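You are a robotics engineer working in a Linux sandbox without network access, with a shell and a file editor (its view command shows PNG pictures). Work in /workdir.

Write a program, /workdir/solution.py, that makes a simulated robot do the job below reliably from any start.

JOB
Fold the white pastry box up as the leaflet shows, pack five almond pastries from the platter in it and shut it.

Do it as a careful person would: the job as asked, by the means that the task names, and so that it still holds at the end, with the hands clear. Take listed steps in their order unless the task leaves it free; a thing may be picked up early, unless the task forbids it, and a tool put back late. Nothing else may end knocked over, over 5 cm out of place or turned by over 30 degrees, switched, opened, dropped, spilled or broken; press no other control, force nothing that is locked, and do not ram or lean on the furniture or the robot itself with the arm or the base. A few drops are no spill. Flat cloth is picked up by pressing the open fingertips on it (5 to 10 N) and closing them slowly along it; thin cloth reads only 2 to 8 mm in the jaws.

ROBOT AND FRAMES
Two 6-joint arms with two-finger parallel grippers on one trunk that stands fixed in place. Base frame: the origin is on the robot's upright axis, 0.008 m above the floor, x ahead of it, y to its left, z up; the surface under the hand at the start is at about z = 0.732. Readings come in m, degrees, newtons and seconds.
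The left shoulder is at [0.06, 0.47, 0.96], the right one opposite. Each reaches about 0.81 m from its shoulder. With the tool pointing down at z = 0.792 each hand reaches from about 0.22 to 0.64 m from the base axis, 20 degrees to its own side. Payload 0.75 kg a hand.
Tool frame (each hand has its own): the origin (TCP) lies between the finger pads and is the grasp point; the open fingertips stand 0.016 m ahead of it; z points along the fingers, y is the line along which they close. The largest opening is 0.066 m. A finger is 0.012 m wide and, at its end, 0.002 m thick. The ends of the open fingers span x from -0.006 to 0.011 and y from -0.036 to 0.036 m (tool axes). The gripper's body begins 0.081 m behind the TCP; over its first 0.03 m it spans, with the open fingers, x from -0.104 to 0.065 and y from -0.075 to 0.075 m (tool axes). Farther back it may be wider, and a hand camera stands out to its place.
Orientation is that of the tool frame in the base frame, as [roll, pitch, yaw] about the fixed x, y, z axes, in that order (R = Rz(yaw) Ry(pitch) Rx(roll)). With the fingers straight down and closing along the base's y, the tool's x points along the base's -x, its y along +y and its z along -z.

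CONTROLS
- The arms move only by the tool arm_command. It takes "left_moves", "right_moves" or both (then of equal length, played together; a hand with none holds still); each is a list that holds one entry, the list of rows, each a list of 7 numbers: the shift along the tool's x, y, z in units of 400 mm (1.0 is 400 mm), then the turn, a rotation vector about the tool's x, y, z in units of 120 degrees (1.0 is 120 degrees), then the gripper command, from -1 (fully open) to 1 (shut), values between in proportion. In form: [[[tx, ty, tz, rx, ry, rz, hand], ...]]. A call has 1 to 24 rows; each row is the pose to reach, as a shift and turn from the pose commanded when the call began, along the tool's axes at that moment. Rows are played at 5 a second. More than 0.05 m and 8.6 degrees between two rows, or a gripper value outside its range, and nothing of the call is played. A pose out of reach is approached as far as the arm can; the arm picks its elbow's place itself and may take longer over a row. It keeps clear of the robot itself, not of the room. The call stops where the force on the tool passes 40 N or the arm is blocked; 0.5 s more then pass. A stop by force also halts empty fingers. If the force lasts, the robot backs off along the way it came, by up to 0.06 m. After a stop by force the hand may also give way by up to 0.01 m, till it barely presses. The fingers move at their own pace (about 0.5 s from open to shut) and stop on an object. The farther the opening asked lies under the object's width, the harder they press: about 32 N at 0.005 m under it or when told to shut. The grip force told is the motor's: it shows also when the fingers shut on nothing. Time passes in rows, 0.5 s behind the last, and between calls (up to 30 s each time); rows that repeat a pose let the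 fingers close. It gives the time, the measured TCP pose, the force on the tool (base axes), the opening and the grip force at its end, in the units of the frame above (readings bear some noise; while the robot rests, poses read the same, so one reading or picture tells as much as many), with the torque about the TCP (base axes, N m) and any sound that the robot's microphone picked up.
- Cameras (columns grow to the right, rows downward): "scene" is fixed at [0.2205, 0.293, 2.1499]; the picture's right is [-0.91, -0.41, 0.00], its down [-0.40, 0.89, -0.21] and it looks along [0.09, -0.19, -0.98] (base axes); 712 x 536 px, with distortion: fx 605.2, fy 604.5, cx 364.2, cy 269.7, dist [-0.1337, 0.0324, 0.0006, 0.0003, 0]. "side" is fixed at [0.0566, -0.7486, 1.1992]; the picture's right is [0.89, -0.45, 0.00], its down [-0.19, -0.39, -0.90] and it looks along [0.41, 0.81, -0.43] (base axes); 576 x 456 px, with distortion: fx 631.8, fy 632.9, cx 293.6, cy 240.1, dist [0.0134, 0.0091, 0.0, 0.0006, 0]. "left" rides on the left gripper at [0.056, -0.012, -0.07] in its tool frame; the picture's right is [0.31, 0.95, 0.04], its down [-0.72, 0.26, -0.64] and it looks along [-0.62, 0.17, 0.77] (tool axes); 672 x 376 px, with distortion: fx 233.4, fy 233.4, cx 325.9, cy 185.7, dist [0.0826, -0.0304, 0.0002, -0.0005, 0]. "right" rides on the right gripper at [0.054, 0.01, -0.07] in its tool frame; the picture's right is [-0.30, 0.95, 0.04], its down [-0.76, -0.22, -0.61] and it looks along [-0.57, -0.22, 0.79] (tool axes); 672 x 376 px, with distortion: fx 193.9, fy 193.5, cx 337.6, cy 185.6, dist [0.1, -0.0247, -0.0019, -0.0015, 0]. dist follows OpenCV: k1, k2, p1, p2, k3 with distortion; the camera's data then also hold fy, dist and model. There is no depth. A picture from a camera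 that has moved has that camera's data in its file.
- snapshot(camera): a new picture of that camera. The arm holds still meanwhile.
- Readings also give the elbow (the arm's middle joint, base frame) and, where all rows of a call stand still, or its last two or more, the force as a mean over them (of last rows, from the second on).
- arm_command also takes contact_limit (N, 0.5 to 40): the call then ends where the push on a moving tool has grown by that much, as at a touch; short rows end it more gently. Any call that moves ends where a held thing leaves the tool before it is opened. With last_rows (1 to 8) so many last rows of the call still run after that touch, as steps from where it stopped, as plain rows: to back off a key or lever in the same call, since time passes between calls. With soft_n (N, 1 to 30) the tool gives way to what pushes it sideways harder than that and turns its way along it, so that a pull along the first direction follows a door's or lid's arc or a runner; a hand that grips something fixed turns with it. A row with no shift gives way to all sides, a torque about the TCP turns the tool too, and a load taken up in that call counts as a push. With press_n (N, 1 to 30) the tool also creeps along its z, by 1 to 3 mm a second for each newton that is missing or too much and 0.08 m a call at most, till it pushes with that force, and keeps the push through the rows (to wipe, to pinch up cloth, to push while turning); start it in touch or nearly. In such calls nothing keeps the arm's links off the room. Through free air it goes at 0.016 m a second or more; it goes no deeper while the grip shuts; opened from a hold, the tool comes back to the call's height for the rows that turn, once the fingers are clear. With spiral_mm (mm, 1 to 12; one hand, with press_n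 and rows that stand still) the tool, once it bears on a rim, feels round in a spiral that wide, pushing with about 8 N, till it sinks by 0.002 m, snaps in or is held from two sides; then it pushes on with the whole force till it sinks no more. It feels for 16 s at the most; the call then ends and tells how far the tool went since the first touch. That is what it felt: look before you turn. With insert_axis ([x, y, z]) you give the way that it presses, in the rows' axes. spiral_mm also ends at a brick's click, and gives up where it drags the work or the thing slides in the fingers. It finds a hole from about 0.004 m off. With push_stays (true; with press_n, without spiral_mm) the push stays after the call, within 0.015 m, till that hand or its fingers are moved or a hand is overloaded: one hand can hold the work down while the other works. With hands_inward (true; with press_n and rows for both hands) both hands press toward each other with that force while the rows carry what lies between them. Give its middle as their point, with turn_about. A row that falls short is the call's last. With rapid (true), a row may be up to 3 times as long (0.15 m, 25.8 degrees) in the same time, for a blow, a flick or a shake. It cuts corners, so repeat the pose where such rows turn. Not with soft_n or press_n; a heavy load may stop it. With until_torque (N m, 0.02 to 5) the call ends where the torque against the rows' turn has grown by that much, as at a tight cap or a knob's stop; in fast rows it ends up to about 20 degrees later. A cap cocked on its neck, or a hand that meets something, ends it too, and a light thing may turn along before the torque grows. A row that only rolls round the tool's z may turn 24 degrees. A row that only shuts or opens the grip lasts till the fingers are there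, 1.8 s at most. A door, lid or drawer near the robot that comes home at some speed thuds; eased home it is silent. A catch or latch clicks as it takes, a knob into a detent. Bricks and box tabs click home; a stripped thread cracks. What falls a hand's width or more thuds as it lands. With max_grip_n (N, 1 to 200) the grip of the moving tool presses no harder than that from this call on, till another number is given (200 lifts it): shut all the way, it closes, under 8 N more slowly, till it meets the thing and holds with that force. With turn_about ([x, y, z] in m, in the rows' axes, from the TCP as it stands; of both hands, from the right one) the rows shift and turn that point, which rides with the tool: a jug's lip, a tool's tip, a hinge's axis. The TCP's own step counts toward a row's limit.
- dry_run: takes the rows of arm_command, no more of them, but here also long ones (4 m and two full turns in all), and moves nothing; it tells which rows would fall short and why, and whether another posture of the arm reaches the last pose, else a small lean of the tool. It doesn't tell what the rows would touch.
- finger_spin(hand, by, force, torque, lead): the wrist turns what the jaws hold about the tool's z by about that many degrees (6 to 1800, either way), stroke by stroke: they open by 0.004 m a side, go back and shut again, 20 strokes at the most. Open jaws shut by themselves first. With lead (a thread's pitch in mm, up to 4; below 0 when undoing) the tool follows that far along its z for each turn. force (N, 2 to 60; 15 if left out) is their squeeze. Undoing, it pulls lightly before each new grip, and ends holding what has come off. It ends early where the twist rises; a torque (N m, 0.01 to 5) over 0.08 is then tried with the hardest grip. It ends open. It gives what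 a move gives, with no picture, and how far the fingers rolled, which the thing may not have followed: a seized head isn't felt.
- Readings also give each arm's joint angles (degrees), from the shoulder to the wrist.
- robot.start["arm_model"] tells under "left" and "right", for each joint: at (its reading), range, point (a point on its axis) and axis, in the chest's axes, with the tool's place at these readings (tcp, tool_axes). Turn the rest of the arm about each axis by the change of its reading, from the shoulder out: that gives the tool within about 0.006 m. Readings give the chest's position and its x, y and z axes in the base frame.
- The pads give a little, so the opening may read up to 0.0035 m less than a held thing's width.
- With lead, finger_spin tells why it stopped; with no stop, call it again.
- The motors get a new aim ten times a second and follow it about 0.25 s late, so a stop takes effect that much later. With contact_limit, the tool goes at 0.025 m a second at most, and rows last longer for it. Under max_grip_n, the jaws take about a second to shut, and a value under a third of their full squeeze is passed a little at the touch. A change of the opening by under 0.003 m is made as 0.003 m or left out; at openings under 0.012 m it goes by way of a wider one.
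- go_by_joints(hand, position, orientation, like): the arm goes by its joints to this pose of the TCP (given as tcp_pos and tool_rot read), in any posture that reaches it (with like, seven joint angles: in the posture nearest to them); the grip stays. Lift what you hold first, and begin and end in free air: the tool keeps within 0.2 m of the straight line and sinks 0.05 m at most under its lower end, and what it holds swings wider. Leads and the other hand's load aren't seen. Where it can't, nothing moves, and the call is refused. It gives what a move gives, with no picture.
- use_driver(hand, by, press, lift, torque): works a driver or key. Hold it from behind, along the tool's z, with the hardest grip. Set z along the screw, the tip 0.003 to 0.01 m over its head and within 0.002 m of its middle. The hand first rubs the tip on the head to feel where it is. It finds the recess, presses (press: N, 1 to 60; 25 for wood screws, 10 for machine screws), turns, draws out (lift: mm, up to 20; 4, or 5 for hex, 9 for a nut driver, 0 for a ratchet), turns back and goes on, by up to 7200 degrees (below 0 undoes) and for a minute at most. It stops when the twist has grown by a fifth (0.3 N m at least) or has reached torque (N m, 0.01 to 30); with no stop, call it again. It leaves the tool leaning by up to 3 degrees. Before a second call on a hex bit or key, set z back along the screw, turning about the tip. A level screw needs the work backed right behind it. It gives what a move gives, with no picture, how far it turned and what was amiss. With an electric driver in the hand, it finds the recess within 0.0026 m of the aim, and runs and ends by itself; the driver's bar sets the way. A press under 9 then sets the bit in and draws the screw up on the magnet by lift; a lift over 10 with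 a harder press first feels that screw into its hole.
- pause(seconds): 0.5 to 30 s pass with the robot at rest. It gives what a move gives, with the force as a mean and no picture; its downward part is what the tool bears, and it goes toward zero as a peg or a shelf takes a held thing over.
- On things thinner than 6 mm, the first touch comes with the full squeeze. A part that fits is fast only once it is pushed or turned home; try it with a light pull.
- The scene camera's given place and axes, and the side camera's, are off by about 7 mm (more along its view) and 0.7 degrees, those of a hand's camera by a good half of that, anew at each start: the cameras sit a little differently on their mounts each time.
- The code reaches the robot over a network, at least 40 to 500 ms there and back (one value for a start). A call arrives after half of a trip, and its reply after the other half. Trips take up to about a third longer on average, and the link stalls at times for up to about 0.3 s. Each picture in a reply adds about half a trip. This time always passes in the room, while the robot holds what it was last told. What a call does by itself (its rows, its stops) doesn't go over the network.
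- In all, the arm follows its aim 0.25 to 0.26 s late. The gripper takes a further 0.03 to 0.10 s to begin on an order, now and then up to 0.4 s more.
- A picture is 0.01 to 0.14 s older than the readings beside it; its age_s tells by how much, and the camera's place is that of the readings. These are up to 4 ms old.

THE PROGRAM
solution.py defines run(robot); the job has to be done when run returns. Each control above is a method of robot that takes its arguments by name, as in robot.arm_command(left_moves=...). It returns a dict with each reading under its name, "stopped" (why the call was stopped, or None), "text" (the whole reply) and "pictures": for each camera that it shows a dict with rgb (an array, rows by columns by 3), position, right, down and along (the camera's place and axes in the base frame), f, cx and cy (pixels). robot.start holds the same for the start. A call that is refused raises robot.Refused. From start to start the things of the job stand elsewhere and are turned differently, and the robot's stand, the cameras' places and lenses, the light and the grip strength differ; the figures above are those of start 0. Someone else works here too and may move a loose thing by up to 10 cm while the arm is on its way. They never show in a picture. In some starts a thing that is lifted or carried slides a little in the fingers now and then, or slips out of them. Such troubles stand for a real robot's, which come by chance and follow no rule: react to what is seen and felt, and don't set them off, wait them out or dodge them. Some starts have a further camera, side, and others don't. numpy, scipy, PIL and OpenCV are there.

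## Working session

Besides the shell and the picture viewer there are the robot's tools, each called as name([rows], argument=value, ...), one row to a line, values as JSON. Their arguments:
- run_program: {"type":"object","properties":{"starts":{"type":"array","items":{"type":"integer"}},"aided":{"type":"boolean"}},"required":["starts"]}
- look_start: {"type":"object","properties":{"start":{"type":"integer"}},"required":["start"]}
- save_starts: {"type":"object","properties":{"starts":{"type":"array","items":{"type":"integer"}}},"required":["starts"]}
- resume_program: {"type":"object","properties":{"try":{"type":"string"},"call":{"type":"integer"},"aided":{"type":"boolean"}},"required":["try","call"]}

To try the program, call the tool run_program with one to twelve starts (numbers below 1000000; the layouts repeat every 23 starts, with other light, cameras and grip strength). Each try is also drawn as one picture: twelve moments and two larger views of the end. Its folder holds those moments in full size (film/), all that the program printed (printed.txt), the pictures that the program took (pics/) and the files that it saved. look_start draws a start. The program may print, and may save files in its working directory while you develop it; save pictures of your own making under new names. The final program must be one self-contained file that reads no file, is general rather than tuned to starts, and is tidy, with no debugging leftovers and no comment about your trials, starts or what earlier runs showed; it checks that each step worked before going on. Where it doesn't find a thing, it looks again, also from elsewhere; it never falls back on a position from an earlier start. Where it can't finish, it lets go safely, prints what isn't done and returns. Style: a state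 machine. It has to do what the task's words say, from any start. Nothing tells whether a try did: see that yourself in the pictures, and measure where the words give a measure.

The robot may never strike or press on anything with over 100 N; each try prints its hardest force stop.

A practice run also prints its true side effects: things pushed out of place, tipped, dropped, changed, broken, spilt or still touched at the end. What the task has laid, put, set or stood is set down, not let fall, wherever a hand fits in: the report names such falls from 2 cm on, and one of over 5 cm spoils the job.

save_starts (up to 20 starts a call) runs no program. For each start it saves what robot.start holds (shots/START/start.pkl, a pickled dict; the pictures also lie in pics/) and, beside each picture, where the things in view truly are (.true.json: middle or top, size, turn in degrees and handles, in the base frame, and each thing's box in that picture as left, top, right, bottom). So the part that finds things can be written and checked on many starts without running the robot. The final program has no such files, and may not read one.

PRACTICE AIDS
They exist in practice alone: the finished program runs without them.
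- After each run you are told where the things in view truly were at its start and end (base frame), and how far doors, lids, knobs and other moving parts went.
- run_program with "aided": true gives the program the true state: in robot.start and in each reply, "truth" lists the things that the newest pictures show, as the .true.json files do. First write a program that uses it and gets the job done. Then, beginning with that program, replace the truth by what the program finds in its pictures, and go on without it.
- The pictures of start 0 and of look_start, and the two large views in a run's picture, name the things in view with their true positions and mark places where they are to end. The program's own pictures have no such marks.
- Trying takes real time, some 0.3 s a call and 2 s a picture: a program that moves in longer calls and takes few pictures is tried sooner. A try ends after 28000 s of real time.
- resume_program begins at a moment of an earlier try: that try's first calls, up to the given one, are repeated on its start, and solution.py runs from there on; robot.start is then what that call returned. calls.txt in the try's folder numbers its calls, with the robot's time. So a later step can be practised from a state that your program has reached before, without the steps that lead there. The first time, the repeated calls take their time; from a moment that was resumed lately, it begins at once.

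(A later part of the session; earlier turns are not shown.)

run_program(starts=[0,1,2,3,4,9], aided=true)

```text
start 0: the program ran to its end; ended at 365 s after 302 calls; force stops 0; side effects: none; picture: runs/060_start0/film.png
truly, at the start (base frame, m): white pastry box middle [0.383, 0.141, 0.733], turned 4.0 degrees; almond pastry middle [0.38, -0.292, 0.748], turned 89.0 degrees; white pastry box inside top [0.383, 0.143, 0.735], turned 4.0 degrees; almond pastry middle [0.617, -0.201, 0.748], turned -63.0 degrees; almond pastry middle [0.546, -0.241, 0.748], turned -82.0 degrees; almond pastry middle [0.492, -0.282, 0.748], turned -80.0 degrees; almond pastry middle [0.43, -0.302, 0.748], turned -100.0 degrees; white pastry box front wall middle [0.391, 0.025, 0.733], turned to -0.0 degrees (shut 90.0, open 0.0); white pastry box wall top middle [0.392, -0.003, 0.733], turned to -0.0 degrees (shut 90.0, open 0.0); platter middle [0.496, -0.267, 0.736], turned 110.0 degrees; white pastry box left side middle [0.247, 0.132, 0.733], turned to 0.0 degrees (shut 90.0, open 0.0); white pastry box left front ear middle [0.255, 0.015, 0.733], turned to -0.0 degrees (shut 90.0, open 0.0); white pastry box inner wall middle [0.394, -0.03, 0.733], turned to -0.0 degrees (shut 90.0, open 0.0); white pastry box back wall middle [0.375, 0.257, 0.733], turned to -0.0 degrees (shut 90.0, open 0.0); white pastry box right side middle [0.519, 0.15, 0.733], turned to 0.0 degrees (shut 90.0, open 0.0); white pastry box right front ear middle [0.526, 0.033, 0.733], turned to -0.0 degrees (shut 90.0, open 0.0)
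truly, at the end (base frame, m): white pastry box middle [0.383, 0.141, 0.733], turned 4.0 degrees; almond pastry middle [0.38, -0.292, 0.748], turned 89.0 degrees; white pastry box inside top [0.383, 0.143, 0.735], turned 4.0 degrees; almond pastry middle [0.617, -0.201, 0.748], turned -63.0 degrees; almond pastry middle [0.546, -0.241, 0.748], turned -82.0 degrees; almond pastry middle [0.492, -0.282, 0.748], turned -80.0 degrees; almond pastry middle [0.43, -0.302, 0.748], turned -100.0 degrees
truly, parts that move: white pastry box front wall turns from 90 (shut) to 0 (open) degrees: -0 at the start, -0 to -0 on the way, -0 at the end; white pastry box wall top turns from 90 (shut) to 0 (open) degrees: -0 at the start, -0 to -0 on the way, -0 at the end; white pastry box left side turns from 90 (shut) to 0 (open) degrees: 0 at the start, 0 to 0 on the way, 0 at the end; white pastry box left front ear turns from 90 (shut) to 0 (open) degrees: -0 at the start, -0 to -0 on the way, -0 at the end; white pastry box inner wall turns from 90 (shut) to 0 (open) degrees: -0 at the start, -0 to -0 on the way, -0 at the end; white pastry box back wall turns from 90 (shut) to 0 (open) degrees: -0 at the start, -0 to -0 on the way, -0 at the end; white pastry box right side turns from 90 (shut) to 0 (open) degrees: 0 at the start, 0 to 0 on the way, 0 at the end; white pastry box right front ear turns from 90 (shut) to 0 (open) degrees: -0 at the start, -0 to -0 on the way, -0 at the end

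start 1: the program ran to its end; ended at 126 s after 93 calls; force stops 0; side effects: the hand isn't clear of pillow box; picture: runs/060_start1/film.png
truly, at the start (base frame, m): white pastry box middle [0.389, 0.234, 0.751], turned 9.0 degrees; almond pastry middle [0.504, -0.157, 0.766], turned 141.0 degrees; white pastry box inside top [0.389, 0.235, 0.752], turned 9.0 degrees; almond pastry middle [0.466, -0.205, 0.766], turned -28.0 degrees; almond pastry middle [0.434, -0.263, 0.766], turned -18.0 degrees; almond pastry middle [0.56, -0.035, 0.766], turned 153.0 degrees; almond pastry middle [0.527, -0.094, 0.766], turned 142.0 degrees; white pastry box left front ear middle [0.273, 0.096, 0.751], turned to -0.0 degrees (shut 90.0, open 0.0); white pastry box front wall middle [0.407, 0.119, 0.751], turned to -0.0 degrees (shut 90.0, open 0.0); white pastry box wall top middle [0.412, 0.091, 0.751], turned to -0.0 degrees (shut 90.0, open 0.0); white pastry box inner wall middle [0.416, 0.064, 0.751], turned to -0.0 degrees (shut 90.0, open 0.0); white pastry box left side middle [0.255, 0.212, 0.751], turned to 0.0 degrees (shut 90.0, open 0.0); white pastry box right front ear middle [0.542, 0.139, 0.751], turned to -0.0 degrees (shut 90.0, open 0.0); white pastry box left back ear middle [0.237, 0.327, 0.751], turned to 0.0 degrees (shut 90.0, open 0.0); white pastry box right side middle [0.524, 0.255, 0.751], turned to 0.0 degrees (shut 90.0, open 0.0); white pastry box back wall middle [0.371, 0.349, 0.751], turned to -0.0 degrees (shut 90.0, open 0.0)
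truly, at the end (base frame, m): white pastry box middle [0.419, 0.22, 0.751], turned 10.0 degrees; almond pastry middle [0.504, -0.157, 0.766], turned 141.0 degrees; white pastry box inside top [0.419, 0.222, 0.753], turned 10.0 degrees; almond pastry middle [0.466, -0.205, 0.766], turned -28.0 degrees; almond pastry middle [0.434, -0.263, 0.766], turned -18.0 degrees; almond pastry middle [0.56, -0.035, 0.766], turned 153.0 degrees; almond pastry middle [0.527, -0.094, 0.766], turned 142.0 degrees; white pastry box left back ear middle [0.266, 0.309, 0.761], turned to 21.8 degrees (shut 90.0, open 0.0); white pastry box left side middle [0.285, 0.197, 0.751], turned to -0.0 degrees (shut 90.0, open 0.0); white pastry box back wall middle [0.4, 0.335, 0.751], turned to 0.0 degrees (shut 90.0, open 0.0); white pastry box left lid wing middle [0.256, 0.426, 0.751], turned to 0.0 degrees (shut 90.0, open 0.0); white pastry box lid middle [0.381, 0.444, 0.751], turned to -0.0 degrees (shut 90.0, open 0.0); white pastry box inner wall middle [0.449, 0.051, 0.751], turned to -0.0 degrees (shut 90.0, open 0.0); white pastry box wall top middle [0.444, 0.078, 0.751], turned to -0.0 degrees (shut 90.0, open 0.0); white pastry box front wall middle [0.439, 0.105, 0.751], turned to -0.0 degrees (shut 90.0, open 0.0); white pastry box left front ear middle [0.305, 0.081, 0.751], turned to 0.0 degrees (shut 90.0, open 0.0)
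truly, parts that move: white pastry box left front ear turns from 90 (shut) to 0 (open) degrees: -0 at the start, -0 to -0 on the way, 0 at the end; white pastry box front wall turns from 90 (shut) to 0 (open) degrees: -0 at the start, -0 to -0 on the way, -0 at the end; white pastry box wall top turns from 90 (shut) to 0 (open) degrees: -0 at the start, -0 to -0 on the way, -0 at the end; white pastry box inner wall turns from 90 (shut) to 0 (open) degrees: -0 at the start, -0 to -0 on the way, -0 at the end; white pastry box left side turns from 90 (shut) to 0 (open) degrees: 0 at the start, 0 to 0 on the way, -0 at the end; white pastry box right front ear turns from 90 (shut) to 0 (open) degrees: -0 at the start, -0 to -0 on the way, 0 at the end; white pastry box left back ear turns from 90 (shut) to 0 (open) degrees: 0 at the start, 0 to 52.4 on the way, 21.8 at the end; white pastry box right side turns from 90 (shut) to 0 (open) degrees: 0 at the start, 0 to 0 on the way, 0 at the end

start 2: the program ran to its end; ended at 1735 s after 823 calls; force stops 0; side effects: pillow broken; picture: runs/060_start2/film.png
truly, at the start (base frame, m): white pastry box middle [0.411, 0.2, 0.741], turned 0.0 degrees; almond pastry middle [0.442, -0.242, 0.756], turned -24.0 degrees; white pastry box inside top [0.411, 0.201, 0.743], turned 0.0 degrees; almond pastry middle [0.414, -0.311, 0.756], turned 137.0 degrees; almond pastry middle [0.486, -0.195, 0.756], turned -28.0 degrees; almond pastry middle [0.548, -0.107, 0.756], turned -23.0 degrees; almond pastry middle [0.532, -0.158, 0.756], turned 157.0 degrees; white pastry box left front ear middle [0.274, 0.083, 0.741], turned to -0.0 degrees (shut 90.0, open 0.0); white pastry box front wall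 middle [0.41, 0.083, 0.741], turned to -0.0 degrees (shut 90.0, open 0.0); white pastry box wall top middle [0.41, 0.055, 0.741], turned to -0.0 degrees (shut 90.0, open 0.0); white pastry box left side middle [0.275, 0.201, 0.741], turned to 0.0 degrees (shut 90.0, open 0.0); white pastry box inner wall middle [0.41, 0.028, 0.741], turned to -0.0 degrees (shut 90.0, open 0.0); platter middle [0.49, -0.202, 0.745], turned 145.0 degrees; white pastry box left back ear middle [0.276, 0.316, 0.741], turned to 0.0 degrees (shut 90.0, open 0.0); white pastry box back wall middle [0.412, 0.316, 0.741], turned to -0.0 degrees (shut 90.0, open 0.0); white pastry box right front ear middle [0.546, 0.081, 0.741], turned to -0.0 degrees (shut 90.0, open 0.0)
truly, at the end (base frame, m): white pastry box middle [0.371, 0.082, 0.741], turned 7.0 degrees; almond pastry middle [0.361, 0.144, 0.753], turned -173.0 degrees; white pastry box inside top [0.371, 0.083, 0.743], turned 7.0 degrees; almond pastry middle [0.355, 0.169, 0.762], turned 7.0 degrees; almond pastry middle [0.37, 0.067, 0.752], turned -170.0 degrees; almond pastry middle [0.364, 0.101, 0.754], turned 10.0 degrees; almond pastry middle [0.366, 0.128, 0.773], turned 9.0 degrees
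truly, parts that move: white pastry box left front ear turns from 90 (shut) to 0 (open) degrees: -0 at the start, -1.4 to 151 on the way, 89.6 at the end; white pastry box front wall turns from 90 (shut) to 0 (open) degrees: -0 at the start, -0 to 90.6 on the way, 89.5 at the end; white pastry box wall top turns from 90 (shut) to 0 (open) degrees: -0 at the start, -0 to 109 on the way, 83.1 at the end; white pastry box left side turns from 90 (shut) to 0 (open) degrees: 0 at the start, -0.2 to 135.1 on the way, 89.2 at the end; white pastry box inner wall turns from 90 (shut) to 0 (open) degrees: -0 at the start, -0 to 109.6 on the way, 96 at the end; white pastry box left back ear turns from 90 (shut) to 0 (open) degrees: 0 at the start, 0 to 154.5 on the way, 89.6 at the end; white pastry box back wall turns from 90 (shut) to 0 (open) degrees: -0 at the start, -3.1 to 90 on the way, 31.2 at the end; white pastry box right front ear turns from 90 (shut) to 0 (open) degrees: -0 at the start, -2.2 to 146.3 on the way, 89.9 at the end

start 3: the program ran to its end; ended at 1086 s after 451 calls; force stops 0; side effects: none; picture: runs/060_start3/film.png
truly, at the start (base frame, m): white pastry box middle [0.468, 0.231, 0.737], turned 21.0 degrees; almond pastry middle [0.402, -0.125, 0.752], turned -94.0 degrees; white pastry box inside top [0.468, 0.233, 0.738], turned 21.0 degrees; almond pastry middle [0.475, -0.136, 0.752], turned -106.0 degrees; almond pastry middle [0.592, -0.171, 0.752], turned 74.0 degrees; almond pastry middle [0.346, -0.122, 0.752], turned -92.0 degrees; almond pastry middle [0.527, -0.161, 0.752], turned -97.0 degrees; white pastry box left side middle [0.341, 0.181, 0.737], turned to 0.0 degrees (shut 90.0, open 0.0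); white pastry box left front ear middle [0.384, 0.072, 0.737], turned to -0.0 degrees (shut 90.0, open 0.0); platter middle [0.467, -0.145, 0.74], turned 84.0 degrees; white pastry box left back ear middle [0.299, 0.289, 0.737], turned to 0.0 degrees (shut 90.0, open 0.0); white pastry box front wall middle [0.511, 0.123, 0.737], turned to 0.0 degrees (shut 90.0, open 0.0); white pastry box wall top middle [0.521, 0.097, 0.737], turned to 0.0 degrees (shut 90.0, open 0.0); white pastry box inner wall middle [0.531, 0.071, 0.737], turned to 0.0 degrees (shut 90.0, open 0.0); white pastry box back wall middle [0.426, 0.339, 0.737], turned to -0.0 degrees (shut 90.0, open 0.0); white pastry box left lid wing middle [0.267, 0.4, 0.737], turned to 0.0 degrees (shut 90.0, open 0.0)
truly, at the end (base frame, m): white pastry box middle [0.46, 0.114, 0.737], turned 2.0 degrees; almond pastry middle [0.402, -0.125, 0.752], turned -94.0 degrees; white pastry box inside top [0.46, 0.116, 0.738], turned 2.0 degrees; almond pastry middle [0.475, -0.136, 0.752], turned -106.0 degrees; almond pastry middle [0.592, -0.171, 0.752], turned 74.0 degrees; almond pastry middle [0.346, -0.122, 0.752], turned -92.0 degrees; almond pastry middle [0.527, -0.161, 0.752], turned -97.0 degrees
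truly, parts that move: white pastry box left side turns from 90 (shut) to 0 (open) degrees: 0 at the start, 0 to 136.5 on the way, 76.8 at the end; white pastry box left front ear turns from 90 (shut) to 0 (open) degrees: -0 at the start, -2.9 to 149.7 on the way, 88.7 at the end; white pastry box left back ear turns from 90 (shut) to 0 (open) degrees: 0 at the start, -2.2 to 152.3 on the way, 85.5 at the end; white pastry box front wall turns from 90 (shut) to 0 (open) degrees: 0 at the start, -0.6 to 89 on the way, 24.1 at the end; white pastry box wall top turns from 90 (shut) to 0 (open) degrees: 0 at the start, 0 to 22.5 on the way, 9.5 at the end; white pastry box inner wall turns from 90 (shut) to 0 (open) degrees: 0 at the start, 0 to 108.3 on the way, 63.4 at the end; white pastry box back wall turns from 90 (shut) to 0 (open) degrees: -0 at the start, -3.9 to 1.4 on the way, -0 at the end; white pastry box left lid wing turns from 90 (shut) to 0 (open) degrees: 0 at the start, 0 to 0.1 on the way, 0.1 at the end

start 4: the program ran to its end; ended at 346 s after 180 calls; force stops 0; side effects: none; picture: runs/060_start4/film.png
truly, at the start (base frame, m): white pastry box middle [0.452, 0.27, 0.733], turned 10.0 degrees; almond pastry middle [0.478, -0.143, 0.747], turned 58.0 degrees; white pastry box inside top [0.451, 0.271, 0.734], turned 10.0 degrees; almond pastry middle [0.671, -0.212, 0.747], turned 77.0 degrees; almond pastry middle [0.619, -0.17, 0.747], turned 65.0 degrees; almond pastry middle [0.431, -0.094, 0.747], turned 61.0 degrees; almond pastry middle [0.552, -0.142, 0.747], turned -106.0 degrees; white pastry box left front ear middle [0.338, 0.13, 0.733], turned to -0.0 degrees (shut 90.0, open 0.0); white pastry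 box left side middle [0.318, 0.246, 0.733], turned to 0.0 degrees (shut 90.0, open 0.0); white pastry box front wall middle [0.472, 0.155, 0.733], turned to -0.0 degrees (shut 90.0, open 0.0); white pastry box wall top middle [0.477, 0.128, 0.733], turned to -0.0 degrees (shut 90.0, open 0.0); white pastry box inner wall middle [0.482, 0.101, 0.733], turned to -0.0 degrees (shut 90.0, open 0.0); white pastry box left back ear middle [0.298, 0.36, 0.733], turned to 0.0 degrees (shut 90.0, open 0.0); white pastry box back wall middle [0.431, 0.384, 0.733], turned to -0.0 degrees (shut 90.0, open 0.0); white pastry box right front ear middle [0.606, 0.178, 0.733], turned to -0.0 degrees (shut 90.0, open 0.0); white pastry box right side middle [0.586, 0.293, 0.733], turned to 0.0 degrees (shut 90.0, open 0.0)
truly, at the end (base frame, m): white pastry box middle [0.413, 0.248, 0.733], turned 12.0 degrees; almond pastry middle [0.478, -0.143, 0.747], turned 58.0 degrees; white pastry box inside top [0.413, 0.25, 0.734], turned 12.0 degrees; almond pastry middle [0.671, -0.212, 0.747], turned 77.0 degrees; almond pastry middle [0.619, -0.17, 0.747], turned 65.0 degrees; almond pastry middle [0.431, -0.094, 0.747], turned 61.0 degrees; almond pastry middle [0.552, -0.142, 0.747], turned -106.0 degrees; white pastry box inner wall middle [0.449, 0.08, 0.733], turned to 0.0 degrees (shut 90.0, open 0.0); white pastry box wall top middle [0.443, 0.107, 0.733], turned to 0.5 degrees (shut 90.0, open 0.0); white pastry box front wall middle [0.437, 0.134, 0.733], turned to 0.3 degrees (shut 90.0, open 0.0); white pastry box left front ear middle [0.346, 0.141, 0.763], turned to 85.2 degrees (shut 90.0, open 0.0); white pastry box left side middle [0.299, 0.223, 0.757], turned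 to 77.7 degrees (shut 90.0, open 0.0); white pastry box left back ear middle [0.306, 0.318, 0.762], turned to 84.6 degrees (shut 90.0, open 0.0); white pastry box right front ear middle [0.571, 0.162, 0.733], turned to 1.0 degrees (shut 90.0, open 0.0); white pastry box right side middle [0.546, 0.277, 0.733], turned to -0.0 degrees (shut 90.0, open 0.0); white pastry box back wall middle [0.388, 0.362, 0.733], turned to -0.0 degrees (shut 90.0, open 0.0)
truly, parts that move: white pastry box left front ear turns from 90 (shut) to 0 (open) degrees: -0 at the start, -3.2 to 153.6 on the way, 85.2 at the end; white pastry box left side turns from 90 (shut) to 0 (open) degrees: 0 at the start, 0 to 136.7 on the way, 77.7 at the end; white pastry box front wall turns from 90 (shut) to 0 (open) degrees: -0 at the start, -0 to 1 on the way, 0.3 at the end; white pastry box wall top turns from 90 (shut) to 0 (open) degrees: -0 at the start, -0 to 0.5 on the way, 0.5 at the end; white pastry box inner wall turns from 90 (shut) to 0 (open) degrees: -0 at the start, -0 to -0 on the way, 0 at the end; white pastry box left back ear turns from 90 (shut) to 0 (open) degrees: 0 at the start, -2.6 to 153.1 on the way, 84.6 at the end; white pastry box back wall turns from 90 (shut) to 0 (open) degrees: -0 at the start, -2.7 to 0.5 on the way, -0 at the end; white pastry box right front ear turns from 90 (shut) to 0 (open) degrees: -0 at the start, -0 to 1.3 on the way, 1 at the end
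solution.py:23: RuntimeWarning: invalid value encountered in divide
  return v / np.linalg.norm(v)
  r = _umath_linalg.det(a, signature=signature)

start 9: the program ran to its end; ended at 1247 s after 638 calls; force stops 7, the hardest at 40 N; side effects: none; picture: runs/060_start9/film.png
truly, at the start (base frame, m): white pastry box middle [0.339, 0.092, 0.748], turned 8.0 degrees; almond pastry middle [0.554, -0.187, 0.763], turned -58.0 degrees; white pastry box inside top [0.338, 0.094, 0.75], turned 8.0 degrees; almond pastry middle [0.47, -0.284, 0.763], turned 137.0 degrees; almond pastry middle [0.516, -0.244, 0.763], turned -59.0 degrees; almond pastry middle [0.334, -0.388, 0.763], turned -51.0 degrees; almond pastry middle [0.392, -0.343, 0.763], turned -65.0 degrees; white pastry box front wall middle [0.355, -0.023, 0.748], turned to -0.0 degrees (shut 90.0, open 0.0); white pastry box wall top middle [0.359, -0.05, 0.748], turned to -0.0 degrees (shut 90.0, open 0.0); white pastry box inner wall middle [0.363, -0.077, 0.748], turned to -0.0 degrees (shut 90.0, open 0.0); white pastry box right front ear middle [0.49, -0.005, 0.748], turned to -0.0 degrees (shut 90.0, open 0.0); white pastry box right side middle [0.473, 0.112, 0.748], turned to 0.0 degrees (shut 90.0, open 0.0); white pastry box left front ear middle [0.221, -0.043, 0.748], turned to -0.0 degrees (shut 90.0, open 0.0); white pastry box left side middle [0.204, 0.073, 0.748], turned to 0.0 degrees (shut 90.0, open 0.0); white pastry box back wall middle [0.322, 0.207, 0.748], turned to -0.0 degrees (shut 90.0, open 0.0); white pastry box right back ear middle [0.457, 0.226, 0.748], turned to 0.0 degrees (shut 90.0, open 0.0)
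truly, at the end (base frame, m): white pastry box middle [0.368, 0.128, 0.748], turned -11.0 degrees; almond pastry middle [0.557, -0.19, 0.763], turned -59.0 degrees; white pastry box inside top [0.369, 0.129, 0.75], turned -11.0 degrees; almond pastry middle [0.471, -0.287, 0.763], turned 137.0 degrees; almond pastry middle [0.519, -0.247, 0.763], turned -60.0 degrees; almond pastry middle [0.334, -0.388, 0.763], turned -52.0 degrees; almond pastry middle [0.392, -0.344, 0.763], turned -66.0 degrees
truly, parts that move: white pastry box front wall turns from 90 (shut) to 0 (open) degrees: -0 at the start, -0.8 to 91.3 on the way, 51.5 at the end; white pastry box wall top turns from 90 (shut) to 0 (open) degrees: -0 at the start, -0 to 60.4 on the way, 32.7 at the end; white pastry box inner wall turns from 90 (shut) to 0 (open) degrees: -0 at the start, -0 to 128.2 on the way, 75.6 at the end; white pastry box right front ear turns from 90 (shut) to 0 (open) degrees: -0 at the start, -3.3 to 146.6 on the way, 85.7 at the end; white pastry box right side turns from 90 (shut) to 0 (open) degrees: 0 at the start, 0 to 136.8 on the way, 77.9 at the end; white pastry box left front ear turns from 90 (shut) to 0 (open) degrees: -0 at the start, -6.2 to 150.4 on the way, 87 at the end; white pastry box left side turns from 90 (shut) to 0 (open) degrees: 0 at the start, -0.1 to 138.7 on the way, 79 at the end; white pastry box back wall turns from 90 (shut) to 0 (open) degrees: -0 at the start, -1.4 to 7.6 on the way, 0 at the end
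```

```bash
cd /workdir; for i in 0 1 4; do echo "== $i"; cut -c1-190 runs/060_start$i/out.txt | grep -v " sight " | tail -42; grep " sight " runs/060_start$i/out.txt | head -24 | sed -E 's/ *[0-9]+ sight //; s/ B.*//' | awk '{print $NF}' | tr '\n' ' '; echo; done
```

```text
== 0
While finding the flat box: the right hand's views of the box don't agree
While finding the flat box: the right hand's views of the box don't agree
While finding the flat box: the right hand's views of the box don't agree
While finding the flat box: the right hand's views of the box don't agree
Not done: finding the flat box, folding the sides up, folding the ears in, raising the front wall, bending the inner wall, locking the inner wall, folding the wings and the flap, raising the
[0.] 0.4] 0.3] 1.3] 0.6] ] None None None 0.9] 0.8] 1.3] None None None None None None 0.1] 0.4] 1.9] 4.4] 3.9] 0.7] 
== 1
calib error [ 0.2  1.8 -0.4 -0.7] [ 0.1  0.1 -0.3 -0.1 -0.1  3.8] [ 0.8  0.5 -0.6 -2.4 -0.2  1.8] [  0.3  -0.1  -0.1 -10.1   1.4   2. ]
 78 t91 >> lift_ear near back ear
 78 t91 >> drag 419,229/9
 81 dragged l0,33,2 e-7,1,1 F-16,4,17 g60/0 B412,226,751 9/0 
 88 see ?b ?l ?f ?fs ?fbe ?fw B416,226,751 9/0 
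 88 t110 >> lift_ear near back ear
 91 lifted l-131,102,23 e-1,2,1 F-9,13,17 g57/5 B417,224,751 9/0 lbe=52
   ! 92 stopped in row 2 (left hand): the held thing left the tool; the commanded pose is now the measured one
                                                   ~~~~~~~~~~~~~^^^^^^^^^^^^^^^^^^^^
  File "solution.py", line 1915, in g
    return f(x, *a, **k)
  File "solution.py", line 1173, in lift_ear
    self.play(path.to(straddle(H, inner, 24, OPEN), OPEN, push=0, rows=2))
    ~~~~~~~~~^^^^^^^^^^^^^^^^^^^^^^^^^^^^^^^^^^^^^^^^^^^^^^^^^^^^^^^^^^^^^
  File "solution.py", line 438, in play
    reply = self.take(self.robot.arm_command(**moves, **options))
                      ~~~~~~~~~~~~~~~~~~~~~~^^^^^^^^^^^^^^^^^^^^
  File "solution.py", line 1873, in f
    s.n += 1; o = getattr(s.r, name)(**kw); s.upd(o)
                  ~~~~~~~~~~~~~~~~~~^^^^^^
           ~~~~~~~~~~~~^^
Refused: row 1 steps farther than a row can; nothing moved

[0.] 0.2] 0.4] 0.6] 1.4] 0.7] 0.9] 0.5] 1.7] 0.5] ] 2.] 0.1] 0.3] 0.5] 1.2] ] 2.7] 1.7] ] 1.4] 2.1] 1.1] 2.1] 
== 4
 81 lifted l-127,108,21 e-1,-2,-2 F-5,7,8 g50/0 B456,261,733 11/0 lbe=20
 89 see ?l ?f ?fs ?fbe ?fw B457,260,733 11/0 
 89 t126 >> raise_by_ear near
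 92 top l-125,116,20 e-1,1,0 F-11,2,7 g43/19 B455,259,733 11/0 lbe=14 ls=53
100 see ?l ?f ?fs ?fbe ?fw B458,259,733 11/0 lbe=22 ls=25
100 t149 >> turn_up near side
103 shut l-125,-1,26 e4,-1,5 F0,5,9 g8/30 B455,259,733 11/0 ls=66
104 top 68 l-88,-2,22 e-1,2,-3 F-14,5,5 g2/33 B444,259,736 10/1 bw=-3 lbe=1 lfe=-2 ls=136
112 see ?l ?f ?fs ?fbe ?fw B443,258,733 11/0 bw=-0 lbe=8 ls=78
112 t176 >> lift_ear far back ear
115 lifted l127,114,20 e0,4,1 F-18,12,18 g48/0 B444,256,733 10/0 
122 see ?l ?f ?fs ?fbe ?fw B445,253,733 10/0 
122 t197 >> raise_by_ear far
125 top l136,116,15 e-3,2,-6 F5,-1,5 g30/0 B434,250,733 11/0 
132 see ?l ?f ?fs ?fbe ?fw B429,248,733 11/0 
132 t217 >> turn_up far side
134 shut l123,6,5 e-6,5,-17 F18,-5,-6 g0/26 B432,248,733 11/0 
135 top 90 l81,3,11 e-4,3,-8 F3,-1,3 g0/26  
144 see ?l ?f ?fs ?fbe ?fw  
144 t245 >> twist_ear far back ear
147 twisted l98,60,19 e-8,4,-11 F-16,3,4 g0/26  
155 see ?l ?f ?fs ?fbe ?fw  
155 t276 >> twist_ear near back ear
159 twisted l-101,60,32 e2,4,2 F4,0,21 g2/33 B425,239,733 8/0 lbe=153
167 see ?b ?l ?f ?fbe ?fw B425,237,733 7/0 lbe=85
167 t309 >> twist_ear near front ear
171 twisted l-100,-55,31 e3,4,0 F8,-4,12 g2/33 B414,248,733 12/0 lfe=153
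180 see ?l ?f ?nw ?fbe ?fw B413,248,733 12/0 lfe=85
180 t345 >> twist_ear far front ear
@ B[:3, :3])) / 14)
                                                                                    ~~~~~~^^^^^^^^^^^^^^^^^^^^^^^^^
  File "solution.py", line 33, in rotvec
    return Rotation.from_matrix(R).as_rotvec(degrees=True)
           ~~~~~~~~~~~~~~~~~~~~^^^
  File "scipy/spatial/transform/_rotation.pyx", line 1159, in scipy.spatial.transform._rotation.Rotation.from_matrix
    u, s, vh = gufunc(a, signature=signature)
               ~~~~~~^^^^^^^^^^^^^^^^^^^^^^^^
    raise LinAlgError("SVD did not converge")
numpy.linalg.LinAlgError: SVD did not converge

[0.2] 0.3] 1.1] 1.5] 1.1] 2.2] 0.8] 1.7] 2.3] 2.4] 1.8] 2.8] 0.1] 0.2] 0.3] ] 0.7] ] 2.1] ] ] 1.5] 0.7] 0.7] 
```

```bash
cd /workdir && wc -l src/*.py exp/common.py exp/model.py tools/*.* && ls runs | tail -12
```

```text
     186 src/arm.py
      84 src/base.py
     118 src/box.py
      58 src/dev.py
     516 src/fold.py
     131 src/job.py
      74 src/kin.py
      77 src/pack.py
     231 src/room.py
     133 src/see.py
     127 src/view.py
     172 src/watch.py
      56 exp/common.py
       2 exp/model.py
  264956 tools/allv.pkl
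       4 tools/boxes.pkl
      30 tools/cal.py
       5 tools/ed.py
      40 tools/fing.py
      42 tools/fit0.py
      15 tools/lib.py
       2 tools/mk.sh
      31 tools/mock.py
       3 tools/mockall.sh
       2 tools/mx.sh
       2 tools/out.sh
      39 tools/plan.py
      15 tools/u.py
  267151 total
054_start2
055_start2
056_start2
057_start2
058_start2
059_start2
060_start0
060_start1
060_start2
060_start3
060_start4
060_start9
```

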